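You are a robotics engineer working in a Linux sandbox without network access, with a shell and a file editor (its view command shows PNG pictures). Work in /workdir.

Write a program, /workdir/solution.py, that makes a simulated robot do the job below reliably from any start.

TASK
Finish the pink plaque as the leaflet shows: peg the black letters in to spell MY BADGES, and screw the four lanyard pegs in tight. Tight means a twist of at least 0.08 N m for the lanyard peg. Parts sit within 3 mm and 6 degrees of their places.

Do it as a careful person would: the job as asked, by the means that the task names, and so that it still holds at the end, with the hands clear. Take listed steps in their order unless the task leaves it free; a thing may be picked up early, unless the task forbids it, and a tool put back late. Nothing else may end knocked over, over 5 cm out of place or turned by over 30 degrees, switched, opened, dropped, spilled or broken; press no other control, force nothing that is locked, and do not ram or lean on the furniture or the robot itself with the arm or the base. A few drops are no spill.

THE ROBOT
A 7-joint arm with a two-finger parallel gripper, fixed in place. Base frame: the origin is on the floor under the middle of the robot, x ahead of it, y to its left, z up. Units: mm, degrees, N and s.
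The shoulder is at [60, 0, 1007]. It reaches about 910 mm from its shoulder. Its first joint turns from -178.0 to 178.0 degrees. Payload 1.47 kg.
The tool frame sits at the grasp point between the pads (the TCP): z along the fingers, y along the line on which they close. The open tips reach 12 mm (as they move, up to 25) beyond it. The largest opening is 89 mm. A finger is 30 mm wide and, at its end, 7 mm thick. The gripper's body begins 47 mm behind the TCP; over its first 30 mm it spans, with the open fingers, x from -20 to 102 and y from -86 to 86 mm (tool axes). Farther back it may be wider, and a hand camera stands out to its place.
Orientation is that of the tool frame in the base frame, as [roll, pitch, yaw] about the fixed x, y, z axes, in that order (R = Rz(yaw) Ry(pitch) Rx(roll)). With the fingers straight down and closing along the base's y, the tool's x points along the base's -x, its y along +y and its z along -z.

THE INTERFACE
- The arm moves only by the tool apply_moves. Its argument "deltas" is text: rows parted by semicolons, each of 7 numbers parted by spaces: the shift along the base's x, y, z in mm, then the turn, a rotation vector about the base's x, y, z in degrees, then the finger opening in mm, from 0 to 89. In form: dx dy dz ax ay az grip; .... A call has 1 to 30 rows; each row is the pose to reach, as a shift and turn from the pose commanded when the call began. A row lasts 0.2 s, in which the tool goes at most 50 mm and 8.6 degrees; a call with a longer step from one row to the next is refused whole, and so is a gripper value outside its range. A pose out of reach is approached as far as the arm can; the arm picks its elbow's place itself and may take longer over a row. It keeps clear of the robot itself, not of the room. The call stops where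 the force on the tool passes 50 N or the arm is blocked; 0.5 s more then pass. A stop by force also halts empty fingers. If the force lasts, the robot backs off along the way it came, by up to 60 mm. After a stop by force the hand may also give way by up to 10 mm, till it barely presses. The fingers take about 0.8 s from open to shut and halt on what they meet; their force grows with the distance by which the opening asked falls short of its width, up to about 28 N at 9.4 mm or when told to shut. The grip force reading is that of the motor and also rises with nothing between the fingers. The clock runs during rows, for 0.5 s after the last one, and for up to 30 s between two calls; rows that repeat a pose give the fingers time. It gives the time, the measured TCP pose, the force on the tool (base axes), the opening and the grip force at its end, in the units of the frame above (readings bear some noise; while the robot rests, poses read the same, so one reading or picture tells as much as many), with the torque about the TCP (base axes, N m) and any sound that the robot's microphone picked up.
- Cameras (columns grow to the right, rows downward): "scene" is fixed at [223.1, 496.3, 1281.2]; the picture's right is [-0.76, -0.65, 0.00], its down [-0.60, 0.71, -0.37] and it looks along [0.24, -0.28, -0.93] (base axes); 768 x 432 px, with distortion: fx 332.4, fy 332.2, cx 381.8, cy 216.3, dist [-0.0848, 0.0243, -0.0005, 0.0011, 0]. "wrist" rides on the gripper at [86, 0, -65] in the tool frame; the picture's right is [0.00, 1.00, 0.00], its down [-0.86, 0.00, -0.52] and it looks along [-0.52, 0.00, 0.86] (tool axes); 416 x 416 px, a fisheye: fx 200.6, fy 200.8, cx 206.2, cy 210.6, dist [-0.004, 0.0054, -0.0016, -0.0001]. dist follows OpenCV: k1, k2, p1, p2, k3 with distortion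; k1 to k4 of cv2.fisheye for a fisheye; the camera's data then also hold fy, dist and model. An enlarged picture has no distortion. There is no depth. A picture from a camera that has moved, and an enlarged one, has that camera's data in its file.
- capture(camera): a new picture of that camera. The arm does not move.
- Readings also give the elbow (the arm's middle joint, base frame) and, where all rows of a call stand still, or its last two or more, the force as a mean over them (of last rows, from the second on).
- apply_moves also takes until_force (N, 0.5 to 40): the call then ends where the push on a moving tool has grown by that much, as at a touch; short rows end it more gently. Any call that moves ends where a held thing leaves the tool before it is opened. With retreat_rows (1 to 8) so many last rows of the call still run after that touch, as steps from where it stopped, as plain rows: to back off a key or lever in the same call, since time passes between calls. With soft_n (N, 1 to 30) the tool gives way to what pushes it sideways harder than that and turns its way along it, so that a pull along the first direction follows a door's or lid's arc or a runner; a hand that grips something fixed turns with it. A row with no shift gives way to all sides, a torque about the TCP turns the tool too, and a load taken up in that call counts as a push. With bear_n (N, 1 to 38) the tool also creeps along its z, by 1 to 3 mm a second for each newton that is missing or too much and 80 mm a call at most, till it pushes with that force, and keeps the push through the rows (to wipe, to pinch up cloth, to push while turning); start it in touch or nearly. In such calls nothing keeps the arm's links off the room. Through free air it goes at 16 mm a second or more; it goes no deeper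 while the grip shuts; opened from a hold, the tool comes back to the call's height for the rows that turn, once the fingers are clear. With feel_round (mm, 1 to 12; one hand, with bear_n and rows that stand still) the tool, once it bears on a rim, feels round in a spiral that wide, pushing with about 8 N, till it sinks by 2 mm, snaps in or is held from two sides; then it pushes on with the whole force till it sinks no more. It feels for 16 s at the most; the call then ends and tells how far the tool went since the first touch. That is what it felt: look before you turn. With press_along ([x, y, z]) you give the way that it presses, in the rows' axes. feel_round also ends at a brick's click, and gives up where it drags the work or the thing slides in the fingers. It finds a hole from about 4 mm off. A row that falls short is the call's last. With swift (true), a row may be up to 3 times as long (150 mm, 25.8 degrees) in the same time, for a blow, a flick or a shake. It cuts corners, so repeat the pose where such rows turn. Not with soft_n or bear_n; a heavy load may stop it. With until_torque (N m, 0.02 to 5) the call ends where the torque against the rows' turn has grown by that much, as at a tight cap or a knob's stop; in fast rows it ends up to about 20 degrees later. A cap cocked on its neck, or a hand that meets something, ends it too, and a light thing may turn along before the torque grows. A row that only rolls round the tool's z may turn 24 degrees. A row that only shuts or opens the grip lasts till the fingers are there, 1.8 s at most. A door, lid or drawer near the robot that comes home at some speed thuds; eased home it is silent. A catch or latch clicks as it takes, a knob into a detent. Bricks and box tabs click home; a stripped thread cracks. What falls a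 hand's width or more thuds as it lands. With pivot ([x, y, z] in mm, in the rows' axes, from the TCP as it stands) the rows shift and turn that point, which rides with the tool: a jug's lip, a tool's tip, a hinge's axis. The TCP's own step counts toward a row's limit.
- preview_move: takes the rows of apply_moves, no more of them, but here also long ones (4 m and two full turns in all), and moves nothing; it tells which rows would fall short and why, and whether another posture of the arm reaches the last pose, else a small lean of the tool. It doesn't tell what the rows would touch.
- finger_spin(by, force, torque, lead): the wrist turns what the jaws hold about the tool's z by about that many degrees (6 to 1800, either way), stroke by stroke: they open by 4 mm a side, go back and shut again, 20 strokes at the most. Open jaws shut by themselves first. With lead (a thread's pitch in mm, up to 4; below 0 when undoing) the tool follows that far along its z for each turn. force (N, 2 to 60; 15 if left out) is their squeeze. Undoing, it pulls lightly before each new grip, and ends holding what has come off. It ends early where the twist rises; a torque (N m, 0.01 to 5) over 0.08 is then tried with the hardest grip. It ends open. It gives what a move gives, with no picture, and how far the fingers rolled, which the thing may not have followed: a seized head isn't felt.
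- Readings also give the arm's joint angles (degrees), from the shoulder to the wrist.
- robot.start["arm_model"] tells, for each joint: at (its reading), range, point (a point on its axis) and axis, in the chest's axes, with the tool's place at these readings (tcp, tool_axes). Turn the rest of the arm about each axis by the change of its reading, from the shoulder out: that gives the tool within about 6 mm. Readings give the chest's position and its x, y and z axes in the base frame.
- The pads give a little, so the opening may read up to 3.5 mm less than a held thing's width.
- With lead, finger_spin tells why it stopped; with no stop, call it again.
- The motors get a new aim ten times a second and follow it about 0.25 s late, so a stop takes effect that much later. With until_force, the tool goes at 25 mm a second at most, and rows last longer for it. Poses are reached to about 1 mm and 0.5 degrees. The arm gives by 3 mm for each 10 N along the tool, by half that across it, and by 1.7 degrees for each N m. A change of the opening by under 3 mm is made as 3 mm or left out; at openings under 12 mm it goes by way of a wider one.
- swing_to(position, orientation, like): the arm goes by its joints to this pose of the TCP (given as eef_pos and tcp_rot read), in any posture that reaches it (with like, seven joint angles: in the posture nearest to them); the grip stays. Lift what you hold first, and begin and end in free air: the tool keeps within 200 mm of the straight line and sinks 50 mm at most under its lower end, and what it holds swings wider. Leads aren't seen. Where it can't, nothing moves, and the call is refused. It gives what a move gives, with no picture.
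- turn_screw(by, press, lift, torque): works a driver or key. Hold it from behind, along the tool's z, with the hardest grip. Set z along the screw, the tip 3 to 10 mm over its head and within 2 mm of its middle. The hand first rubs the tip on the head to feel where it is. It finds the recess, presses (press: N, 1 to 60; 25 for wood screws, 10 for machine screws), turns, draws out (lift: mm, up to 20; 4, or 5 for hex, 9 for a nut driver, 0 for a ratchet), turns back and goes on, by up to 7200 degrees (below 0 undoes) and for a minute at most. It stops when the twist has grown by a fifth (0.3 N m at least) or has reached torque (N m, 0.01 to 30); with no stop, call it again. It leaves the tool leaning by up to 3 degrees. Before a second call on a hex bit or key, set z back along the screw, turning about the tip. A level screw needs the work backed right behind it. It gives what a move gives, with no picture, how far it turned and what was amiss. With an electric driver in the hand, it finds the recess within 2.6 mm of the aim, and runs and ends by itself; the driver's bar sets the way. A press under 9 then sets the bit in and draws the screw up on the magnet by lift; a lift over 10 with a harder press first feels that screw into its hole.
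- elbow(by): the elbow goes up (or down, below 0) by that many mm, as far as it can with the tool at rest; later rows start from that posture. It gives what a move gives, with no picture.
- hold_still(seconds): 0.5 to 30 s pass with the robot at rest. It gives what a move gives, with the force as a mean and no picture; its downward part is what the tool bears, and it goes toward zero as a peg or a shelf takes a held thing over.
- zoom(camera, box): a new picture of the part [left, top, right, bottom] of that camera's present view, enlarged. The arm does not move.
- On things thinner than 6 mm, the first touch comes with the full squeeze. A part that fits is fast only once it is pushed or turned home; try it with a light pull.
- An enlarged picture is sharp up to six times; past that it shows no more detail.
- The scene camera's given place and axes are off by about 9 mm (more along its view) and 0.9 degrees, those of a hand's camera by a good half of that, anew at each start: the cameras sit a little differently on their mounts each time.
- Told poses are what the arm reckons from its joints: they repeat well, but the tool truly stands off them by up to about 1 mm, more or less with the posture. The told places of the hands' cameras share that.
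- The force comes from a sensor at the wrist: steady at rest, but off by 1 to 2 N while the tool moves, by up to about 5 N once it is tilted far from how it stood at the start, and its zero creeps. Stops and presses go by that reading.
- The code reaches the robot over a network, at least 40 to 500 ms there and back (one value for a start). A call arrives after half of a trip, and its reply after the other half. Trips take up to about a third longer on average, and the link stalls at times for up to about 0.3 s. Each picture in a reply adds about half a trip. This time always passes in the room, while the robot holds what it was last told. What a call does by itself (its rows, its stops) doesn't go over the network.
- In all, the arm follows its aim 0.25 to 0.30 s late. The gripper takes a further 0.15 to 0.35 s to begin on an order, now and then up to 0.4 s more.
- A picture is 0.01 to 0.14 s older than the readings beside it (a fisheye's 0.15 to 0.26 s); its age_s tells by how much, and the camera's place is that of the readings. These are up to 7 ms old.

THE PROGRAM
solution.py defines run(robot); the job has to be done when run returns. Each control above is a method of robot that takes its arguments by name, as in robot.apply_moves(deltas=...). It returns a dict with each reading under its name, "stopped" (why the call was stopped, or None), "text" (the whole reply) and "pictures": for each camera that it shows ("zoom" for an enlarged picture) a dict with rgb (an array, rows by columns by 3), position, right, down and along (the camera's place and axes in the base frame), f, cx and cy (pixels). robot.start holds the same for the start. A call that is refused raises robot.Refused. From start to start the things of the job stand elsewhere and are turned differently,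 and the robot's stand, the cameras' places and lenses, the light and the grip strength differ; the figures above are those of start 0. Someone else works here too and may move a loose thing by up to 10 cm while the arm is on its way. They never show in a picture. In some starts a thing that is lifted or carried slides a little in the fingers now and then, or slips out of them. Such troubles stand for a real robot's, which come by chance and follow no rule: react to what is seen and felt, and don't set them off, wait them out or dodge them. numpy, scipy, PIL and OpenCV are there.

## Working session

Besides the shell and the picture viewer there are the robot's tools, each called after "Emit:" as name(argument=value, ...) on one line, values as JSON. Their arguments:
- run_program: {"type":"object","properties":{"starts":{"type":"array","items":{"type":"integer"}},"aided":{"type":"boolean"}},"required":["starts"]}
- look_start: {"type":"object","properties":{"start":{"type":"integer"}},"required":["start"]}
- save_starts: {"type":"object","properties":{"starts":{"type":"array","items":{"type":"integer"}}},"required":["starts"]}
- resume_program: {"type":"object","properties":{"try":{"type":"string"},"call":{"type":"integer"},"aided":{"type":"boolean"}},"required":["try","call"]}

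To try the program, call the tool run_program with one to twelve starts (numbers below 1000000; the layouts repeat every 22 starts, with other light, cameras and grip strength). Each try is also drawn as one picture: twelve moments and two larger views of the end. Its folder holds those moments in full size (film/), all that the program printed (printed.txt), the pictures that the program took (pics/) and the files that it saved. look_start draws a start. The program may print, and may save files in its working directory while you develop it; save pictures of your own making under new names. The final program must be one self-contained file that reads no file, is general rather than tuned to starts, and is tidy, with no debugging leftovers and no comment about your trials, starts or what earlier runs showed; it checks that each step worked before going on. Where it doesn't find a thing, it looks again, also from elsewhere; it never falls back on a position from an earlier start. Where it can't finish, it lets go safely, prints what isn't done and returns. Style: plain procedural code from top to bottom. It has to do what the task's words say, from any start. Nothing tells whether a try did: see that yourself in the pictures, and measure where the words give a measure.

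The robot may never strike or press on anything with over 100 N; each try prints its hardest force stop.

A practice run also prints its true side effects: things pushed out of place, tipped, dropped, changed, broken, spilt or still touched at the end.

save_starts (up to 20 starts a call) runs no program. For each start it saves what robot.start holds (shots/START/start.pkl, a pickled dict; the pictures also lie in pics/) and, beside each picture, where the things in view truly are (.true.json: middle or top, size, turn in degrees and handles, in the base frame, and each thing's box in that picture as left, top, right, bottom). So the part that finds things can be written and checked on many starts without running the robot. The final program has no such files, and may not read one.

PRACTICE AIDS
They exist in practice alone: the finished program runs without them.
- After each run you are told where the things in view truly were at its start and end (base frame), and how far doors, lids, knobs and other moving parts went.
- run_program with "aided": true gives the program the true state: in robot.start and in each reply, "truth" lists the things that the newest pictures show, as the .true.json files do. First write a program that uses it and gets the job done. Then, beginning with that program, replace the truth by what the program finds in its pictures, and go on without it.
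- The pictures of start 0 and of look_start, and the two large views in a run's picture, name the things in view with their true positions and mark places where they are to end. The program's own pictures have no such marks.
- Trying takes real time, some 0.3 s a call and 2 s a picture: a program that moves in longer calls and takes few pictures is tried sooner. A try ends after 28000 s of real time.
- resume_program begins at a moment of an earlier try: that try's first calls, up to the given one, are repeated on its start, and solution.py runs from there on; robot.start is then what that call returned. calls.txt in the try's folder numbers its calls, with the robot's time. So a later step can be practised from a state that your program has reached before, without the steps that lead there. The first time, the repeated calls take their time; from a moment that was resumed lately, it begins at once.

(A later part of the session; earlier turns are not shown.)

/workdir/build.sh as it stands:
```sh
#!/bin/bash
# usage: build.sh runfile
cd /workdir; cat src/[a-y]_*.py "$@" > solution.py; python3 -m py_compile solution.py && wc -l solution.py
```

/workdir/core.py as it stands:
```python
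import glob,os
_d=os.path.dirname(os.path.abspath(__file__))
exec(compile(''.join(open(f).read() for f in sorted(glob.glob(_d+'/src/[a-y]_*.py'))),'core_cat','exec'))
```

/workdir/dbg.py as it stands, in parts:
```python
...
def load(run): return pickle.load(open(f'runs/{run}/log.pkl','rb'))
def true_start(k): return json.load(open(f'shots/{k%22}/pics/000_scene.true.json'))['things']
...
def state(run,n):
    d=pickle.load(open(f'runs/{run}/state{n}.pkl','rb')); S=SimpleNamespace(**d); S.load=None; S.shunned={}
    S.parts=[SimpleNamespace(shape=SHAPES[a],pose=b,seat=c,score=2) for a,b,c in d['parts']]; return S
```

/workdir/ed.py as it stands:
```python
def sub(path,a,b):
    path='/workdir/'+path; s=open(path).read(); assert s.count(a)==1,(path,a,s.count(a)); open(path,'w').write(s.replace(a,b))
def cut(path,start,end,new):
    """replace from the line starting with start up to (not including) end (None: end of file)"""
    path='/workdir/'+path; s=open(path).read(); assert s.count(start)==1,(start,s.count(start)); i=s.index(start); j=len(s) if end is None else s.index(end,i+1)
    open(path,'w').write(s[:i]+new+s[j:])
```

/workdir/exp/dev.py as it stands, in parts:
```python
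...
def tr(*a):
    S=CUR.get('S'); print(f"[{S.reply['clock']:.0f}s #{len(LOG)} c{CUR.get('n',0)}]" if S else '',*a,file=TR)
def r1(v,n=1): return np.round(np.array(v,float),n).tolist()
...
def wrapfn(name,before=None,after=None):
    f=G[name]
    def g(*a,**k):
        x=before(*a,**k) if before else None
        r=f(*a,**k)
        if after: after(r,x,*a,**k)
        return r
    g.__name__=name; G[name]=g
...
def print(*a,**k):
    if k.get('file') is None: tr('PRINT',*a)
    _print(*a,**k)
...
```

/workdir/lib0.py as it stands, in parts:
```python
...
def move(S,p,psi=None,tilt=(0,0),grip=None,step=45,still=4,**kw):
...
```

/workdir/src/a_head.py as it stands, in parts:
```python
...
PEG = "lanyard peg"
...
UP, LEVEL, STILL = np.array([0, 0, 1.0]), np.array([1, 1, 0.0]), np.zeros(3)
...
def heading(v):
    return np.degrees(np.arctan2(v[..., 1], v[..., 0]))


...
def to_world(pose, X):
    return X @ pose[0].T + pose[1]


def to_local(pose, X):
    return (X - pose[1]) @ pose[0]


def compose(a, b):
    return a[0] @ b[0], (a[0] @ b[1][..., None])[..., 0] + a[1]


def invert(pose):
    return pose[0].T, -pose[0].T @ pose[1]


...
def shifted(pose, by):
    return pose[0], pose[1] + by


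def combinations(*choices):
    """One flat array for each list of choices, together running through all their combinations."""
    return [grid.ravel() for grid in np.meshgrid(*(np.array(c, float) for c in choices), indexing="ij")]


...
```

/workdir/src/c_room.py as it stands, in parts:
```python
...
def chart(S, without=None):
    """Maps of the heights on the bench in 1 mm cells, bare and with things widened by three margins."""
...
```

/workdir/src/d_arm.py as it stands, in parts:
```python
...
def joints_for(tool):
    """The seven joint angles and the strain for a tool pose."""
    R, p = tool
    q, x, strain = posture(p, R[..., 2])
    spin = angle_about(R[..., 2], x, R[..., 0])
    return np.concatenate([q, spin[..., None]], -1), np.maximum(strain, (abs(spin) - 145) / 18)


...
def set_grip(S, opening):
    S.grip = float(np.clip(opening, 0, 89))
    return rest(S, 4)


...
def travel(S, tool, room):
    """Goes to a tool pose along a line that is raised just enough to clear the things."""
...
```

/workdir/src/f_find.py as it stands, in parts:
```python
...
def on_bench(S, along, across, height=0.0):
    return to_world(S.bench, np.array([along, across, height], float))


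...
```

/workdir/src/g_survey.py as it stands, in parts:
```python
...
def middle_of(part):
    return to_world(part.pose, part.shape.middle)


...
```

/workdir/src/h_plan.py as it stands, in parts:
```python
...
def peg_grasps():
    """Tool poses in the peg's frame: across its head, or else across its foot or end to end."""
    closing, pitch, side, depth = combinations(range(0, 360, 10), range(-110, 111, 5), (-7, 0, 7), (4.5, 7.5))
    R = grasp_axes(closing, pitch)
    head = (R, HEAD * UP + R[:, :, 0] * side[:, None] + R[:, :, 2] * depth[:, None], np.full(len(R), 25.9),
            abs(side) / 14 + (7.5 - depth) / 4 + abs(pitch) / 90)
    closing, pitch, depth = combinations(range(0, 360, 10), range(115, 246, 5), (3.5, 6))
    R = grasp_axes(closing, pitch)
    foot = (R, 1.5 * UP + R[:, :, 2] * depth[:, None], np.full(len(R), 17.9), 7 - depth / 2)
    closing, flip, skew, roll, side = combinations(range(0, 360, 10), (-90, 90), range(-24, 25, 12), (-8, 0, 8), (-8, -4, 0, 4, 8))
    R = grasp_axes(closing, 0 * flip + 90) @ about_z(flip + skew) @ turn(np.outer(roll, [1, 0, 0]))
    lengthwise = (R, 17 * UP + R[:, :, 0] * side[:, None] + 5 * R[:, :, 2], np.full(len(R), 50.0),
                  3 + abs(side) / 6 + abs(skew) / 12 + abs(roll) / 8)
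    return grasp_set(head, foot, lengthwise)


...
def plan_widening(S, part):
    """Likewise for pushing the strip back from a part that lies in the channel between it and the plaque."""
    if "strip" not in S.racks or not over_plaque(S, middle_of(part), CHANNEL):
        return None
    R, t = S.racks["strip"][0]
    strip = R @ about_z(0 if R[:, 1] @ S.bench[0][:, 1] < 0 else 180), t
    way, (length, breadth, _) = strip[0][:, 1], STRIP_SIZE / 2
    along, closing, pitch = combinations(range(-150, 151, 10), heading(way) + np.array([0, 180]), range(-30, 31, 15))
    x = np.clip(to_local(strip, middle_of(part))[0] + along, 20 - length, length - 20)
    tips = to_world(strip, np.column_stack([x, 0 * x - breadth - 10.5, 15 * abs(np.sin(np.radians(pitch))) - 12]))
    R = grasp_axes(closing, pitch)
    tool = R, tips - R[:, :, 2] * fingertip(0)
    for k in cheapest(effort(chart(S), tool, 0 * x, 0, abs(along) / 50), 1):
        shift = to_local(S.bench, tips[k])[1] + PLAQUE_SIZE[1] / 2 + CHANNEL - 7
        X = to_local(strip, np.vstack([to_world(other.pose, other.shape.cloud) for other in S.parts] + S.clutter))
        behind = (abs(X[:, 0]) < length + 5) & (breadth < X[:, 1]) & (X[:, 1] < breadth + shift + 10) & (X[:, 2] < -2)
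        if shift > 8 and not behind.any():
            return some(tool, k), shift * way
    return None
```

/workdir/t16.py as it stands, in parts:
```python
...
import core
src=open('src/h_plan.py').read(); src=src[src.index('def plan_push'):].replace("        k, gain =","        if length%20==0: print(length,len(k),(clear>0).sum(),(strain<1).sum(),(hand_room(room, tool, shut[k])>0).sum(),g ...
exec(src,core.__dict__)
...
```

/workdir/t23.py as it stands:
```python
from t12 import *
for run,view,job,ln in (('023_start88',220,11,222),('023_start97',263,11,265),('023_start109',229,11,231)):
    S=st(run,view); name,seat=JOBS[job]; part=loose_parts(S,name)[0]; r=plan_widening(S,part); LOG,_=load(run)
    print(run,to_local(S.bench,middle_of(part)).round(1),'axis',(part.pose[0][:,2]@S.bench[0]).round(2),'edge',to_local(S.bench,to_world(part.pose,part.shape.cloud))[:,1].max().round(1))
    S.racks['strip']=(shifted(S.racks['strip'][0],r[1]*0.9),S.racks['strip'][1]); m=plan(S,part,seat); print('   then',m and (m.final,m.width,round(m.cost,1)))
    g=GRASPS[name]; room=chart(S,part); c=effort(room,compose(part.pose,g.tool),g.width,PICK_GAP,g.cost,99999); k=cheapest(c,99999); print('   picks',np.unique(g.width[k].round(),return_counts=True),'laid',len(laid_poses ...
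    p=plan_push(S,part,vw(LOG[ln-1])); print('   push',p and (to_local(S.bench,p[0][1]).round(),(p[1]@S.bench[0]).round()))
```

```bash
cd /workdir; cat exp/faults.py; cat exp/dev.py; cat layouts.txt | cut -c1-200 | head -30; cat tv.sh
```

```text
# ---- dev fault injection: drops and a mistaken plaque place
FR=SimpleNamespace(rng=None,drops=0,shifts=0)
def _drop(r,x,S,p,z,spin):
    if FR.rng is None: FR.rng=np.random.default_rng(int(abs(S.plaque[1][0]*1000)) if S.plaque is not None else int(S.reply['clock']*1000))
    if S.load is not None and FR.rng.random()<0.07 and FR.drops<3:
        FR.drops+=1; pose=compose((S.R,S.p),S.in_hand)
        tr('PRINT INJECT drop',S.load.shape.name,r1(to_world(pose,S.load.shape.middle),0),'tilt',r1(angle_between(pose[0][:,2],UP),0))
        set_grip(S,min(S.width+7,89)); set_grip(S,0)
wrapfn('swing',None,_drop)
def _shift(S,move,seat):
    if FR.shifts<1 and FR.rng.random()<0.04:
        FR.shifts+=1; d=about_z(FR.rng.uniform(0,360))[:,0]*FR.rng.uniform(30,70); R=about_z(FR.rng.uniform(-6,6))
        tr('PRINT INJECT plaque',r1(d)); old=S.plaque; move_plaque(S,(R@S.plaque[0],S.plaque[1]+d)); move.target=compose(compose(S.plaque,invert(old)),move.target)
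wrapfn('insert',_shift,None)


# ---- dev wrappers
import pickle, time, faulthandler, sys, traceback
faulthandler.dump_traceback_later(12000, exit=True, file=open('watchdog.txt','w'))
LOG=[]; T0=time.time(); TR=open('trace.txt','w',buffering=1); ST=open('stops.txt','w',buffering=1); G=globals(); CUR={}
def tr(*a):
    S=CUR.get('S'); print(f"[{S.reply['clock']:.0f}s #{len(LOG)} c{CUR.get('n',0)}]" if S else '',*a,file=TR)
def r1(v,n=1): return np.round(np.array(v,float),n).tolist()
_print=print
def wrapfn(name,before=None,after=None):
    f=G[name]
    def g(*a,**k):
        x=before(*a,**k) if before else None
        r=f(*a,**k)
        if after: after(r,x,*a,**k)
        return r
    g.__name__=name; G[name]=g
def _look(v,x,S,target,radius): LOG.append(dict(rgb=v.rgb.astype(np.uint8),f=v.f,centre=v.centre,tool=v.tool,opening=S.width,target=target,tag=sys._getframe(2).f_code.co_name,mount=S.mount.copy(),plaque=S.plaque,fits=[]))
wrapfn('look',None,_look)
def _note(S,reply): CUR['S']=S; CUR['n']=CUR.get('n',0)+1; S.reply=reply
def _note2(r,x,S,reply):
    if reply.get('stopped') and ('force' not in reply['stopped'] and 'push' not in reply['stopped']): tr('  stopped:',reply['stopped'])
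    elif (reply.get('stopped') and 'as much as was asked' not in reply['stopped']) or norm(S.force)>10:
        key=''.join(c for c in str(reply.get('stopped')) if not c.isdigit()); who=[sys._getframe(k).f_code.co_name for k in range(2,7)]
        print(f"[{reply['clock']:.0f}s]",reply.get('stopped'),r1(S.force),r1(S.p),who,file=ST)
    for l in str(reply.get('text','')).splitlines():
        if any(w in l.lower() for w in ('sound','heard','thud','crack','click','left the','slip')): tr('  SOUND',l[:200])
wrapfn('note',_note,_note2)
def _refit(r,x,S,part,pose,views):
    if LOG: LOG[-1]['fits'].append((part.shape.name,r[0],r[1])); LOG[-1].setdefault('from',pose)
    if sys._getframe(3).f_code.co_name!='survey' or r[1]<0.6: tr('   fit',part.shape.name[0],round(r[1],2),'d',r1(to_world(r[0],part.shape.middle)-to_world(pose,part.shape.middle)),'ang',r1(norm(turn_of(r[0][0]@pose[0].T))))
wrapfn('refit',None,_refit)
def _ml(r,x,S):
    e=LOG[-1]; a,b=compose(e['tool'],x),compose(e['tool'],S.in_hand); sh=S.load.shape; v=make_view(dict(rgb=e['rgb'],right=[1,0,0],down=[0,1,0],along=[0,0,1],f=e['f'],cx=e['centre'][0],cy=e['centre'][1],position=[0,0,0])); v.tool=e['tool']; blind_to_fingers(mount_camera(S,v),S.width)
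    s=fit_shape(sh,b,[v],(0.7,),others=S.parts)[1]; e['fits'].append((sh.name,b,s)); e['from']=a
    tr('   held',sh.name[0],round(s,2),'d',r1(to_world(b,sh.middle)-to_world(a,sh.middle)),'ang',r1(norm(turn_of(b[0]@a[0].T))))
wrapfn('measure_load',lambda S:S.in_hand,_ml)
def _mv(m,x,S,name,seat):
    if m is None: return tr('MOVE',name,'None PUSH')
    R=m.grasp[0]; T=compose(m.part.pose,m.grasp); tr('MOVE',name,'final' if m.final else 'DETOUR','at',r1(middle_of(m.part),0),'tilt',r1(angle_between(m.part.pose[0][:,2],UP),0),'cost',r1(m.cost),'w',r1(m.width),'theta',r1(heading(R[:,1]),0),'pitch',r1(np.degrees(np.arctan2(R[2,0],-R[2,2])),0),'roll',r1(np.degrees(np.arcsin(R[2,1])),0),'q',r1(joints_for(T)[0],0))
wrapfn('choose_move',None,_mv)
wrapfn('pick_up',None,lambda r,x,S,m: tr('  picked',r,'w',S.width,'of',r1(m.width)))
wrapfn('touch_down',None,lambda r,x,S,seat,o: tr('  touch',r1(o),'->',r1(r,2),'F',r1(S.force)))
wrapfn('track_plaque',lambda S,v,d:S.plaque,lambda r,x,S,v,d: tr('   plaque',r1(to_world(S.plaque,to_local(x,v.target))-v.target,2),r1(turn_of(S.plaque[0]@x[0].T)[2],2),'none' if x is S.plaque else '',int(r[0]),int(r[1]),'doubt',d))
wrapfn('check_letter',None,lambda r,x,S,p,seat: tr('  OK',p.shape.name,r1(seat_error(S,p,seat))))
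wrapfn('screw_in',None,lambda r,x,S,p,seat: tr('  OK peg'))
def _sv(r,x,S,st):
    tr('SURVEY',len(st),''.join(sorted(p.shape.name[0]+('*' if p.seat is not None else '') for p in S.parts)),list(S.racks),S.leaflet is not None,r1(S.plaque[1]))
    pickle.dump({k:v for k,v in vars(S).items() if k not in('robot','reply','parts','load','move')}|dict(parts=[(p.shape.name,p.pose,p.seat) for p in S.parts]),open(f'state{S.surveys}.pkl','wb'))
wrapfn('survey',None,_sv)
wrapfn('measure_camera',None,lambda r,x,S: tr('mount',r1(S.mount,2),r1(S.plaque[1])))
def print(*a,**k):
    if k.get('file') is None: tr('PRINT',*a)
    _print(*a,**k)
def _gl(r,x,S,p,*a,**k):
    if not r and sys._getframe(2).f_code.co_name not in ('touch_down','lay_down'): tr('  STOP in',sys._getframe(2).f_code.co_name,'short by',r1(S.p-p),'F',r1(S.force))
wrapfn('glide',None,_gl)
_run=run
def run(robot):
    try: _run(robot)
    except BaseException: tr(traceback.format_exc()); raise
    finally: pickle.dump((LOG,{}),open('log.pkl','wb')); tr('real',round(time.time()-T0),'MB',__import__('resource').getrusage(0).ru_maxrss//1000)
def _sb(r,x,S):
    tr('BENCH',''.join(sorted(p.shape.name[0]+('*' if p.seat is not None else '') for p in S.parts)),list(S.racks),S.leaflet is not None)
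    pickle.dump({k:v for k,v in vars(S).items() if k not in('robot','reply','parts','load','move')}|dict(parts=[(p.shape.name,p.pose,p.seat) for p in S.parts]),open(f'state{S.surveys}.pkl','wb'))
wrapfn('survey_bench',None,_sb)
wrapfn('plan_push',None,lambda r,x,S,part,v: tr('PUSH',r1(middle_of(part)),r and (r1(r[0][1]),r1(r[1]),r1(joints_for(r[0])[0],0))))
019_start44
019_start45
019_start46
020_start69
019_start48
020_start71
020_start72
019_start51
021_start74
020_start75
019_start54
020_start77
019_start56
020_start79
020_start80
020_start81
020_start82
020_start83
019_start62
019_start63
020_start86
018_start43
#!/bin/bash
# condensed view of traces: only the unusual lines
for d in "$@"; do echo "== $d $(tail -2 runs/$d/trace.txt | head -1 | cut -d' ' -f1) $(tail -1 runs/$d/trace.txt | cut -d' ' -f4-)"; awk '/STOP|PRINT|SOUND|Trace|Error|File|picked False|DETOUR|PUSH/ {print; next} /BENCH/ {if ($5!="ABDEGMSYllll" || $0 !~ /strip., .block.. True/) print; next} /SURVEY/ {if (n++) print; next} /stopped:/ && !/twist/ {print} /touch \[/ && !/\[0.0, 0.0, 0.0\]/ {split($0,a,/[\[,]/); if (a[3]^2+a[4]^2<20 && a[3]^2+a[4]^2>1) print} / plaque \[/ {split($0,a,/[\[,]/); if (a[3]^2+a[4]^2>9) print}' runs/$d/trace.txt | grep -v "SURVEY 4 A\*B\*D\*E\*G\*M\*S\*Y\*l\*l\*l\*l\* \|SURVEY 4 A\*B\*D\*E\*G\*M\*S\*Y\*llll \|All letters" | sed "s/\['strip', 'block'\] True//" | cut -c1-165; done
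```

```bash
cd /workdir; cat src/g_survey.py
```

```text
# ---------------------------------------------------------------- finding the parts

CELL, YAWS = 1.5, np.arange(0, 360, 10)


def middle_of(part):
    return to_world(part.pose, part.shape.middle)


def all_but(parts, *left_out):
    return [part for part in parts if not any(part is other for other in left_out)]


def dowel_places(part):
    return to_world(part.pose, np.array([(x, y, 0.0) for x, y in DOWELS.get(part.shape.name, [(0, 0)])]))


def usual_poses(shape):
    """The ways in which a part is laid out: its orientation and the usual heights of its middle."""
    if shape.name == PEG:
        return [(R, (12, 29)) for R in tipped(shape, LYING, 0, YAWS)[0]] + [(np.eye(3), (40, 48))]
    line = unit(np.append(np.subtract(*DOWELS[shape.name]), 0))
    return [(R, (14, 22, 30)) for tilt in (-26, -13, 0, 13, 26) for R in about_z(YAWS) @ turn(tilt * line)]


def tumbled_poses(shape):
    """The other ways in which it may end after a fall: leaning, on edge or upside down."""
    ways = [(180, 0)] + [(tilt, side) for tilt in (50, 90, 120, 150) for side in shape.sides]
    ways = [tipped(shape, tilt, side, YAWS[:1] if (shape.name, tilt) == (PEG, 180) else YAWS) for tilt, side in ways]
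    return [(R, (height, height + 18)) for Rs, height in ways for R in Rs]


USUAL = {name: usual_poses(shape) for name, shape in SHAPES.items()}
TUMBLED = {name: tumbled_poses(shape) for name, shape in SHAPES.items()}


def silhouette(shape, pose, view, grid):
    return rays_meet(shape, to_local(pose, view.pose[1]), to_local(pose, grid.reshape(-1, 3))).reshape(grid.shape[:2])


def over_bench(view, X):
    """Whether the view shows bench at the points: what the wood spans, or any other light top with the gaps in it."""
    if not hasattr(view, "bench"):
        r, _, b = np.moveaxis(view.rgb, -1, 0)
        wood = ndimage.binary_opening((view.warm > 0.5) & (b < 0.75 * r) | pink_mask(view), iterations=2)
        light = ndimage.binary_opening(view.grey > 0.6 * view.bright, iterations=4)
        view.bench = cv2.morphologyEx(np.uint8(light), cv2.MORPH_CLOSE, disc(25))
        if wood.sum() > 50:
            cv2.fillConvexPoly(view.bench, cv2.convexHull(np.int32(np.argwhere(wood)[:, ::-1])), 1)
    return in_sight(view, X) & (sample(view.bench, project(view, X)) > 0)


def blackness(view, grid):
    """1 where something black lies on the bench, 0 where not, and 0.5 where the view cannot tell."""
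    black = np.float32(np.clip((0.36 - view.warm) / 0.1, 0, 1) * (view.grey < 0.6 * view.bright))
    return np.float32(np.where(over_bench(view, grid), sample(black, project(view, grid)), 0.5))


def on_leaflet(S, view, X):
    """Whether the view shows the leaflet in the direction of the points."""
    path = X + np.linspace(0, 0.8, 12)[:, None, None] * (view.pose[1] - X)
    return (leaflet_top(S, path) > path[..., 2] + 25).any(0)


def over_plaque(S, X, margin):
    return (abs(to_local(S.plaque, X)[..., :2]) < PLAQUE_SIZE[:2] / 2 + margin).all(-1)


def unexplained(S, view, grid):
    """Where the view shows something black and thick that is none of the known parts."""
    known = np.zeros(grid.shape[:2], np.uint8)
    for part in S.parts:
        near = norm(grid - onto_plane(view, project(view, middle_of(part)[None]), grid[0, 0, 2])) < 48
        known[near] |= silhouette(part.shape, part.pose, view, grid[near][None])[0]
    black = (blackness(view, grid) > 0.6) & (cv2.dilate(known, disc(2)) == 0)
    black[black] = ~on_leaflet(S, view, grid[black])
    return cv2.morphologyEx(np.uint8(black), cv2.MORPH_OPEN, disc(2))


def in_line(shape, R, view, X, z):
    """The pose with its middle at height z on the line from the camera through X."""
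    eye = view.pose[1]
    return R, eye + (X - eye) * (z - eye[2]) / (X[2] - eye[2]) - R @ shape.middle


def guesses(S, view, spot, resting):
    """The shapes and poses whose silhouettes best match what is black near the spot."""
    grid, patch, found = plan_grid(spot, 36, CELL), blackness(view, plan_grid(spot, 60, CELL)), []
    for name, poses in resting.items():
        for R, heights in poses:
            shape, z = SHAPES[name], S.table + np.array(heights)
            inside = np.uint8(silhouette(shape, in_line(shape, R, view, spot, z[0]), view, grid))
            ring = cv2.dilate(inside, disc(2)) - inside
            match = cv2.matchTemplate(patch, np.float32(inside / inside.sum() - ring / ring.sum()), cv2.TM_CCORR)
            _, score, _, place = cv2.minMaxLoc(match)
            found.append((score, shape, in_line(shape, R, view, spot + np.append(np.array(place) * CELL - 24, 0), z[0]), z))
    return [guess for guess in sorted(found, key=lambda guess: -guess[0])[:6] if guess[0] > 0.45]


def best_views(views, X, least=0.5):
    """The three views that show the place round X most fully, sharply and from above."""
    ring, shown = about_z(np.arange(0, 360, 20))[:, :, 0] * 28 + X, []
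    for view in views:
        share, line = in_sight(view, ring).mean(), view.pose[1] - X
        if share > least:
            shown.append((share ** 3 * view.f * line[2] ** 2 / norm(line) ** 3, view))
    return [view for _, view in sorted(shown, key=lambda s: -s[0])[:3]]


def dowel_evidence(shape, pose, views):
    """From -1 to 1: whether the views show the pale dowels against the letter's back where the pose has them."""
    votes = []
    for view in views:
        X = to_world(pose, np.array([(x, y, -2.5) for x, y in DOWELS[shape.name]]))
        X = X[in_sight(view, X) & (unit(view.pose[1] - X) @ pose[0][:, 2] < -0.3)]
        votes += [np.clip((sample(view.warm, project(view, x[None])).item() - 0.27) / 0.08, -1, 1) for x in X]
    return np.mean(votes) if votes else 0


def likelier_twin(shape, pose, share, views, others=()):
    """Of a fitted letter and the same turned half round, the pose and share of the one that the views bear out."""
    if shape.name == PEG:
        return pose, share
    R = turn(TWINS[shape.name])
    twin = fit_shape(shape, compose(pose, (R, shape.middle - R @ shape.middle)), views, (3, 2, 1, 0.7, 0.7), others=others)
    value, rival = (fit[1] + 0.2 * dowel_evidence(shape, fit[0], views) for fit in ((pose, share), twin))
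    return twin if rival > value + 0.04 else (pose, share)


def identify(S, view, spot, views):
    """The part that lies at a black spot in the view, or None; tumbled parts are allowed for after the first survey."""
    best, sure = None, {part.shape.name for part in S.parts if part.seat is not None or part.score > 1.6} - {PEG}
    for resting, least in ((USUAL, 0.45), (TUMBLED, 0.6)):
        for match, shape, pose, levels in guesses(S, view, spot, {name: resting[name] for name in resting if name not in sure}):
            rough = fit_shape(shape, pose, [view], (3, 2, 1.5), 2)[0]
            for z in levels:
                pose = in_line(shape, rough[0], view, to_world(rough, shape.middle), z)
                pose, share = fit_shape(shape, pose, best_views(views, to_world(pose, shape.middle)), (4, 3, 2, 1.2, 0.8), 2)
                lowest = to_world(pose, shape.cloud)[:, 2].min() - S.table
                if share > least and -9 < lowest < 36 and (best is None or share + match > best.score):
                    best = SimpleNamespace(shape=shape, pose=pose, score=share + match, seat=None)
        if not S.surveys or best is not None and best.score > 1.55:
            break
    if best is not None:
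        best.pose = refit(S, best, best.pose, best_views(views, middle_of(best)))[0]
    return best


def find_parts(S, views, keep=None):
    """Adds the parts that the views show to the known ones; they take the place of less likely ones, but not of keep."""
    for view in views:
        grid = plan_grid(view.target * LEVEL + (S.table + 16) * UP, 210, CELL)
        untried = cv2.blur(np.float32(in_sight(view, grid)), (37, 37)) > 0.8
        for _ in range(12):
            density = cv2.GaussianBlur(np.float32(unexplained(S, view, grid)), (0, 0), 8) * untried
            if density.max() < 0.15:
                break
            spot = grid[np.unravel_index(density.argmax(), density.shape)]
            untried &= norm(grid - spot) > 24
            part = identify(S, (best_views(views, spot) + [view])[0], spot, views)
            if part is None:
                continue
            rivals = [other for other in S.parts if norm(middle_of(other) - middle_of(part)) < 18
                      or other.shape is part.shape and part.shape.name != PEG]
            if all(other.seat is None and other is not keep and other.score < part.score for other in rivals):
                S.parts = all_but(S.parts, *rivals) + [part]


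def find_racks(S, views):
    """Finds the drying strip and block by their holes and by the parts that stand in them."""
    top, holes = S.table + STRIP_SIZE[2], []
    for part in S.parts:
        if part.pose[0][2, 2] > 0.995 and abs(part.pose[1][2] - top) < 2.5 and part.seat is None:
            holes += list(dowel_places(part))
    for view in views:
        grid, rgb, around, seen = plan_picture(view, view.target * LEVEL + top * UP, 180, 0.6)
        wood = seen & (around[..., 2] < 0.95 * around[..., 1]) & (around[..., 1] > 0.7 * around[..., 0])
        for X, size in round_spots((1 - rgb[..., 1] / (around[..., 1] + 1)) / 0.25, wood, grid, 0.6):
            if 5 < size < 9.5 and all(norm((X - other) * LEVEL) > 5 for other in holes):
                holes.append(X)
    holes = np.array(holes).reshape(-1, 3) * LEVEL + top * UP
    for name, size, pattern, least in (("strip", STRIP_SIZE, STRIP_HOLES, 6), ("block", BLOCK_SIZE, BLOCK_HOLES, 3)):
        pose, pairs = match_pattern(pattern, holes, 2.0)
        if len(pairs) >= least:
            S.racks[name] = pose, rectangle(size)
            holes = holes[(abs(to_local(pose, holes)[:, :2]) > size[:2] / 2).any(1)]


def find_clutter(S, views):
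    """Notes pink things other than the plaque as obstacles."""
    S.clutter = []
    for view in views:
        grid = plan_grid(view.target * LEVEL + (S.table + 18) * UP, 180, CELL)
        pink = (sample(np.float32(pink_mask(view)), project(view, grid)) > 0.5) & in_sight(view, grid)
        pink &= ~over_plaque(S, grid, 22)
        pink[pink] = ~on_leaflet(S, view, grid[pink])
        pink = cv2.morphologyEx(cv2.morphologyEx(np.uint8(pink), cv2.MORPH_OPEN, disc(2)), cv2.MORPH_CLOSE, disc(7))
        S.clutter.append(grid[pink > 0] + 2 * UP)


def find_leaflet(S, views):
    """Finds the leaflet as the place behind the plaque where no view shows the bench's wood."""
    grid, tint = to_world(S.bench, plan_grid(STILL, 800, 4)[120:340]), 0
    for view in views:
        r, g, b = np.moveaxis(sample(view.rgb, project(view, grid)), -1, 0)
        tint = np.maximum(tint, in_sight(view, grid) * (g - b) / (r + 20))
    wood = np.float32(ndimage.binary_opening(tint > 0.55 * np.median(tint[15:60, 130:270])))
    S.leaflet, best = None, 0.55
    for yaw in range(-26, 27, 2):
        x, y, _ = np.moveaxis(plan_grid(STILL, 300, 4)[20:-45] @ about_z(yaw), -1, 0)
        beyond = np.maximum(abs(x) - LEAFLET_SIZE[0] / 2, -y - LEAFLET_SIZE[1] / 2)
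        inside, around = (beyond < 0) & (y < -40), (beyond >= 0) & (beyond < 24) & (y < -40)
        match = cv2.matchTemplate(wood[70:], np.float32(around / around.sum() - 4 * inside / inside.sum()), cv2.TM_CCORR)
        _, score, _, (column, row) = cv2.minMaxLoc(match)
        if score > best:
            S.leaflet, best = (S.bench[0] @ about_z(yaw), grid[70 + row + 55, column + 75]), score


# ---------------------------------------------------------------- keeping track of things


def refit(S, part, pose, views):
    """Fits a known part anew from pose."""
    others = all_but(S.parts, part)
    return likelier_twin(part.shape, *fit_shape(part.shape, pose, views, others=others), views, others)


def is_known(S, part):
    return any(part is other for other in S.parts)


def refresh(S, parts, views):
    """Fits the parts to the views that show them, and forgets those that are no longer there."""
    for part in parts:
        shown = best_views(views, middle_of(part))
        if shown:
            pose, share = refit(S, part, part.pose, shown)
            if share > 0.45:
                part.pose = pose
            else:
                S.parts = all_but(S.parts, part)


def seat_error(S, part, seat):
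    """How far the part is off the seat: sideways, upward and in degrees."""
    R, t = compose(invert(S.plaque), part.pose)
    return norm((t - seat)[:2]), t[2], angle_between(R[:, 2], UP) if part.shape.name == PEG else norm(turn_of(R))


def assign_seats(S):
    """Notes which parts are in their holes."""
    for part in S.parts:
        peg, part.seat = part.shape.name == PEG, None
        for k, (name, seat) in enumerate(JOBS):
            if name == part.shape.name and np.all(np.array(seat_error(S, part, seat)) < ((4, 9, 9) if peg else (2.5, 6, 9))):
                part.seat = k


def move_plaque(S, pose):
    for part in S.parts:
        if part.seat is not None:
            part.pose = compose(compose(pose, invert(S.plaque)), part.pose)
    S.plaque = pose


def track_plaque(S, view, doubt):
    """Follows the plaque, which may be off by doubt, by its free marks; counts those that match and those that do not."""
    found = find_marks(view, view.target * LEVEL + S.plaque[1] * UP, 150)
    found = found[(abs(to_local(S.plaque, found)[:, :2]) < (225, 58)).all(1)]
    off, marks = cKDTree(to_world(S.plaque, MARKS)[:, :2]).query(found[:, :2])
    near = off < 2 + 2 * doubt
    if near.sum() <= (~near).sum():
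        return near.sum(), (~near).sum()
    pixels, marks = project(view, found[near]), MARKS[marks[near]]
    middle = to_world(S.plaque, marks).mean(0)

    def moved(x):
        return compose((about_z(x[3]), middle + x[:3] - about_z(x[3]) @ middle), S.plaque)

    def residuals(x):
        errors = (project(view, to_world(moved(x), marks)) - pixels).ravel() / 0.25
        return np.concatenate([errors, x / (doubt, doubt, 0.5, doubt / 4)])

    move_plaque(S, moved(gauss_newton(residuals, np.zeros(4), pixels.size)[0]))
    return near.sum(), (~near).sum()


def place_plaque(S, views):
    """Finds the plaque anew by its marks and by the parts that stand in it."""
    points = [X for part in S.parts for X in dowel_places(part)
              if part.pose[0][2, 2] > 0.99 and -1.5 < part.pose[1][2] - S.plaque[1][2] < (8 if part.shape.name == PEG else 3)]
    for view in views:
        points += [X for X in find_marks(view, view.target * LEVEL + S.plaque[1] * UP, 150) if all(norm(X - Y) > 6 for Y in points)]
    pose, matched = match_pattern(MARKS, np.reshape(points, (-1, 3)) * LEVEL + S.plaque[1] * UP, 2.5)
    if len(matched) >= 8:
        S.plaque = pose
    assign_seats(S)


def look_from_above(S, stations):
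    """Views of places on the bench, given in its frame."""
    room, views = chart(S), []
    set_grip(S, 89)
    for along, across in stations:
        try:
            aim(S, room, on_bench(S, along, across), on_bench(S, along, min(across - 40, 20), 240))
            views.append(look(S, on_bench(S, along, across), 165))
        except Setback as trouble:
            print(f"One place was not looked at: {trouble}.")
    return views


def survey(S, views):
    """Brings what is known of the parts and the plaque up to date."""
    refresh(S, S.parts, views)
    find_parts(S, views)
    place_plaque(S, views)
    S.surveys += 1


def survey_bench(S):
    """Looks over the whole bench, from other places each time."""
    shift = (0, 80, -40, 40, -80)[S.surveys % 5]
    views = look_from_above(S, [(along - shift, -175) for along in range(-480, 481, 160)]
                            + [(along + shift, 25) for along in range(480, -481, -160)])
    if len(views) < 10:
        raise Setback("too little of the bench was seen")
    find_leaflet(S, views)
    survey(S, views)
    find_racks(S, views)
    find_clutter(S, views)


def survey_round(S, X, doubtful=None):
    """Looks at a place from four sides; the doubtful part is made out afresh."""
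    ring = about_z(np.arange(0, 360, 90) + 35 * S.surveys)[:, :2, 0] * 75
    views = look_from_above(S, to_local(S.bench, X)[:2] + ring)
    S.parts = all_but(S.parts, doubtful)
    survey(S, views)


def survey_plaque(S):
    places = to_world(S.plaque, np.outer((210, 70, -70, -210), (1, 0, 0)))
    survey(S, look_from_above(S, to_local(S.bench, places)[:, :2]))


def look_at_seat(S, seat):
    """Makes sure of the plaque's place at a seat, since the work shifts it a little."""
    target = to_world(S.plaque, seat)
    set_grip(S, 89)
    aim(S, chart(S), target, target + S.bench[0] @ (0, -30, 180))
    matched, stray = track_plaque(S, look(S, target, 100), 3)
    if matched <= stray:
        survey_plaque(S)
```

```bash
cd /workdir; export OMP_NUM_THREADS=1 OPENBLAS_NUM_THREADS=1; cat > p.py <<'E'
from ed import sub
sub('src/h_plan.py','''    closing, flip, skew, roll, side = combinations(range(0, 360, 10), (-90, 90), range(-24, 25, 12), (-8, 0, 8), (-8, -4, 0, 4, 8))
''','''    closing, flip, skew, roll, side = combinations(range(0, 360, 10), (-90, 90), (-24, -12, -6, 0, 6, 12, 24), (-8, 0, 8),
                                                   (-12, -10, -8, -4, 0, 4, 8, 10, 12))
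''')
sub('src/h_plan.py','3 + abs(side) / 6 + abs(skew) / 12','3 + (side / 7) ** 2 + abs(skew) / 12')
E
python3 p.py; time timeout 500 python3 t23.py; cat t22.py; cat > t25.py <<'E'
from dbg import *
for k,run in enumerate(open('layouts.txt').read().split()):
    S=state(run,1)
    if 'strip' not in S.racks: print(k,run,'no strip'); continue
    pose,c=S.racks['strip']; X=to_local(S.plaque,c@pose[0][:,:2].T+pose[1]); X=X[np.argsort(-X[:,1])[:2]]; X=X[np.argsort(X[:,0])]
    print(k,run,X[:,0].round(),(-77-X[:,1]).round())
E
python3 t25.py
```

```text
023_start88 [ 96.4 -92.3  11.6] axis [-0.99  0.04  0.14] edge -79.1
   then (False, np.float64(50.0), np.float64(5.1))
   picks (array([50.]), array([26])) laid 144
   push None
023_start97 [ 73.  -91.9  12.2] axis [ 0.99 -0.1   0.13] edge -79.9
   then (False, np.float64(50.0), np.float64(6.2))
   picks (array([50.]), array([23])) laid 144
   push None
023_start109 [ 93.9 -87.3  11.7] axis [-0.99 -0.08  0.13] edge -75.1
   then (False, np.float64(50.0), np.float64(6.5))
   picks (array([50.]), array([6])) laid 144
   push None
"""first-survey states: which parts get a direct move, with and without the spare reach"""
from dbg import *
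import core,sys
for run in sys.argv[1:]:
    out=[]
    for reach in (0.0,12.0):
        core.SPARE_REACH=reach; S=state(run,1); s=''
        for job,(name,seat) in enumerate(JOBS):
            moves=[m for m in (core.plan(S,p,seat) for p in loose_parts(S,name)) if m]
            if not moves: s+='!'; continue
            m=min(moves,key=lambda m:(not m.final,m.cost)); s+='.' if m.final else 'd'
            if not m.final:
                m.part.pose=m.target; m2=core.plan(S,m.part,seat)
                if not(m2 and m2.final): s+='?'
            m.part.pose=(S.plaque[0],to_world(S.plaque,seat)); m.part.seat=job
        out.append(s)
    print(run,*out,flush=True)
0 019_start44 [-346.  240.] [33. 26.]
1 019_start45 [-375.  211.] [45. 41.]
2 019_start46 [-227.  358.] [-304. -269.]
3 020_start69 [-345.  241.] [47. 48.]
4 019_start48 [-332.  254.] [18. 46.]
5 020_start71 [-306.  280.] [65. 64.]
6 020_start72 [-329.  256.] [60. 22.]
7 019_start51 [-325.  261.] [59. 54.]
8 021_start74 [-361.  224.] [81. 47.]
9 020_start75 [-327.  259.] [37. 25.]
10 019_start54 [-367.  219.] [76. 78.]
11 020_start77 [-271.  315.] [60. 72.]
12 019_start56 [-388.  198.] [67. 59.]
13 020_start79 [-235.  349.] [32. 73.]
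14 020_start80 [-363.  223.] [63. 73.]
15 020_start81 [-321.  263.] [74. 24.]
16 020_start82 [-347.  239.] [40. 56.]
17 020_start83 [-327.  258.] [15. 49.]
18 019_start62 [-320.  266.] [48. 23.]
19 019_start63 [-362.  224.] [33. 18.]
20 020_start86 [-349.  237.] [71. 75.]
21 018_start43 [-325.  261.] [20. 33.]
real	0m10.366s
user	0m8.591s
sys	0m1.654s
```

```bash
cd /workdir; export OMP_NUM_THREADS=1 OPENBLAS_NUM_THREADS=1; cat > t26.py <<'E'
from dbg import *
S=state('019_start46',1)
print(S.plaque,S.bench); print({k:(to_local(S.plaque,v[0][1]).round(),heading(v[0][0][:,0]@S.plaque[0]).round()) for k,v in S.racks.items()})
for t in true_start(2): print({k:t[k] for k in t if k in('name','middle','top','turn','size')})
E
python3 t26.py; grep -n "def on_bench" -A4 src/*.py; grep -n "S.bench *=" -B3 -A3 src/*.py; ls shots/2/pics
```

```text
(array([[-0.7479799 , -0.66372138,  0.        ],
       [ 0.66372138, -0.7479799 ,  0.        ],
       [ 0.        ,  0.        ,  1.        ]]), array([537.96344074, 352.47515998, 758.82245132])) (array([[ 0.74434843,  0.66779145,  0.        ],
       [-0.66779145,  0.74434843,  0.        ],
       [ 0.        ,  0.        ,  1.        ]]), array([537.7181502 , 352.9185853 , 739.82245132]))
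{'strip': (array([ 63., 171.,  -3.]), np.float64(177.0)), 'block': (array([-306.,  194.,   -3.]), np.float64(177.0))}
{'name': 'pink badge plaque', 'size': [531.0, 154.0, 19.0]}
{'name': 'thick letter m', 'size': [52.0, 52.0, 20.0]}
{'name': 'thick letter y', 'size': [48.0, 52.0, 20.0]}
{'name': 'thick letter b', 'size': [41.0, 52.0, 20.0]}
{'name': 'thick letter a', 'size': [50.0, 51.0, 20.0]}
{'name': 'thick letter d', 'size': [42.0, 52.0, 20.0]}
{'name': 'thick letter g', 'size': [44.0, 51.0, 20.0]}
{'name': 'thick letter e', 'size': [41.0, 52.0, 20.0]}
{'name': 'thick letter s', 'size': [35.0, 50.0, 20.0]}
{'name': 'lanyard peg', 'size': [26.0, 26.0, 50.0]}
{'name': 'lanyard peg', 'size': [26.0, 26.0, 50.0]}
{'name': 'lanyard peg', 'size': [26.0, 26.0, 50.0]}
{'name': 'lanyard peg', 'size': [26.0, 26.0, 50.0]}
{'name': 'drying strip', 'size': [586.0, 76.0, 16.0]}
{'name': 'drying block', 'size': [88.0, 88.0, 16.0]}
src/f_find.py:24:def on_bench(S, along, across, height=0.0):
src/f_find.py-25-    return to_world(S.bench, np.array([along, across, height], float))
src/f_find.py-26-
src/f_find.py-27-
src/f_find.py-28-def find_plaque(S):
src/f_find.py-17-def set_bench(S):
src/f_find.py-18-    """The bench's frame: x along the plaque and y away from the robot."""
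src/f_find.py-19-    R, t = S.plaque
src/f_find.py:20:    S.bench = R @ about_z(0 if R[:, 1] @ outward(t) > 0 else 180), t - PLAQUE_SIZE[2] * UP
src/f_find.py-21-    S.table = S.bench[1][2]
src/f_find.py-22-
src/f_find.py-23-
--
src/f_find.py-34-    for side in (0, -30, 30, -55, 55):
src/f_find.py-35-        out = about_z(ahead + side)[:, 0]
src/f_find.py-36-        target = SHOULDER * LEVEL + 570 * out + z * UP
src/f_find.py:37:        S.plaque = S.bench = None
src/f_find.py-38-        aim(S, chart(S), target, target - 160 * out + 330 * UP)
src/f_find.py-39-        S.plaque = pink_slab(look(S, target, 330), z)
src/f_find.py-40-        if S.plaque is None:
000_scene.json
000_scene.png
000_scene.true.json
000_wrist.json
000_wrist.png
000_wrist.true.json
```

View /workdir/shots/2/pics/000_scene.png

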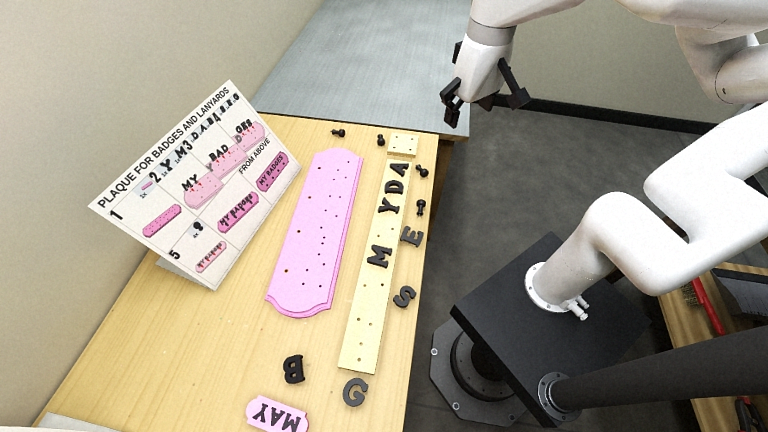

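```bash
cd /workdir; export OMP_NUM_THREADS=1 OPENBLAS_NUM_THREADS=1; cat > p.py <<'E'
from ed import sub
sub('src/h_plan.py','if shift > 8 and not behind.any():','if 8 < shift < 42 and not behind.any():')
E
python3 p.py; cat > exp/channel.py <<'E'


# ---- dev fault injection: drops into the channel between the plaque and the strip
FR=SimpleNamespace(rng=None,pegs=0,letters=0)
def _chan(S,move,seat):
    if FR.rng is None: FR.rng=np.random.default_rng(int(abs(S.plaque[1][0]*1000)))
    peg=S.load.shape.name==PEG
    if 'strip' not in S.racks: return
    if peg and FR.pegs<2 and FR.rng.random()<0.7: FR.pegs+=1
    elif not peg and FR.letters<1 and FR.rng.random()<0.15: FR.letters+=1
    else: return
    pose,c=S.racks['strip']; X=to_local(S.bench,c@pose[0][:,:2].T+pose[1]); X=X[np.argsort(-X[:,1])[:2]]; X=X[np.argsort(X[:,0])]
    x=to_local(S.bench,to_world(S.plaque,seat))[0]; y=(np.interp(x,X[:,0],X[:,1])-77)/2
    tool=compose(move.target,invert(S.in_hand)); mid=to_world(move.target,S.load.shape.middle)
    tool=shifted(tool,(on_bench(S,x,y)-mid)*LEVEL+22*UP)
    if joints_for(tool)[1]>1.1: return tr('PRINT INJECT skipped')
    travel(S,tool,chart(S))
    tr('PRINT INJECT channel',S.load.shape.name,r1([x,y],0),'gap',r1(-2*(y+77),0))
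    set_grip(S,min(S.width+7,89)); set_grip(S,0)
wrapfn('insert',_chan,None)
wrapfn('plan_widening',None,lambda r,x,S,part: tr('PUSH widening',r1(to_local(S.bench,middle_of(part))),r and (r1(to_local(S.bench,r[0][1])),r1(r[1]))))
E
./build.sh exp/dev.py exp/channel.py; cp -r src old/src_024
```

```text
1928 solution.py
```

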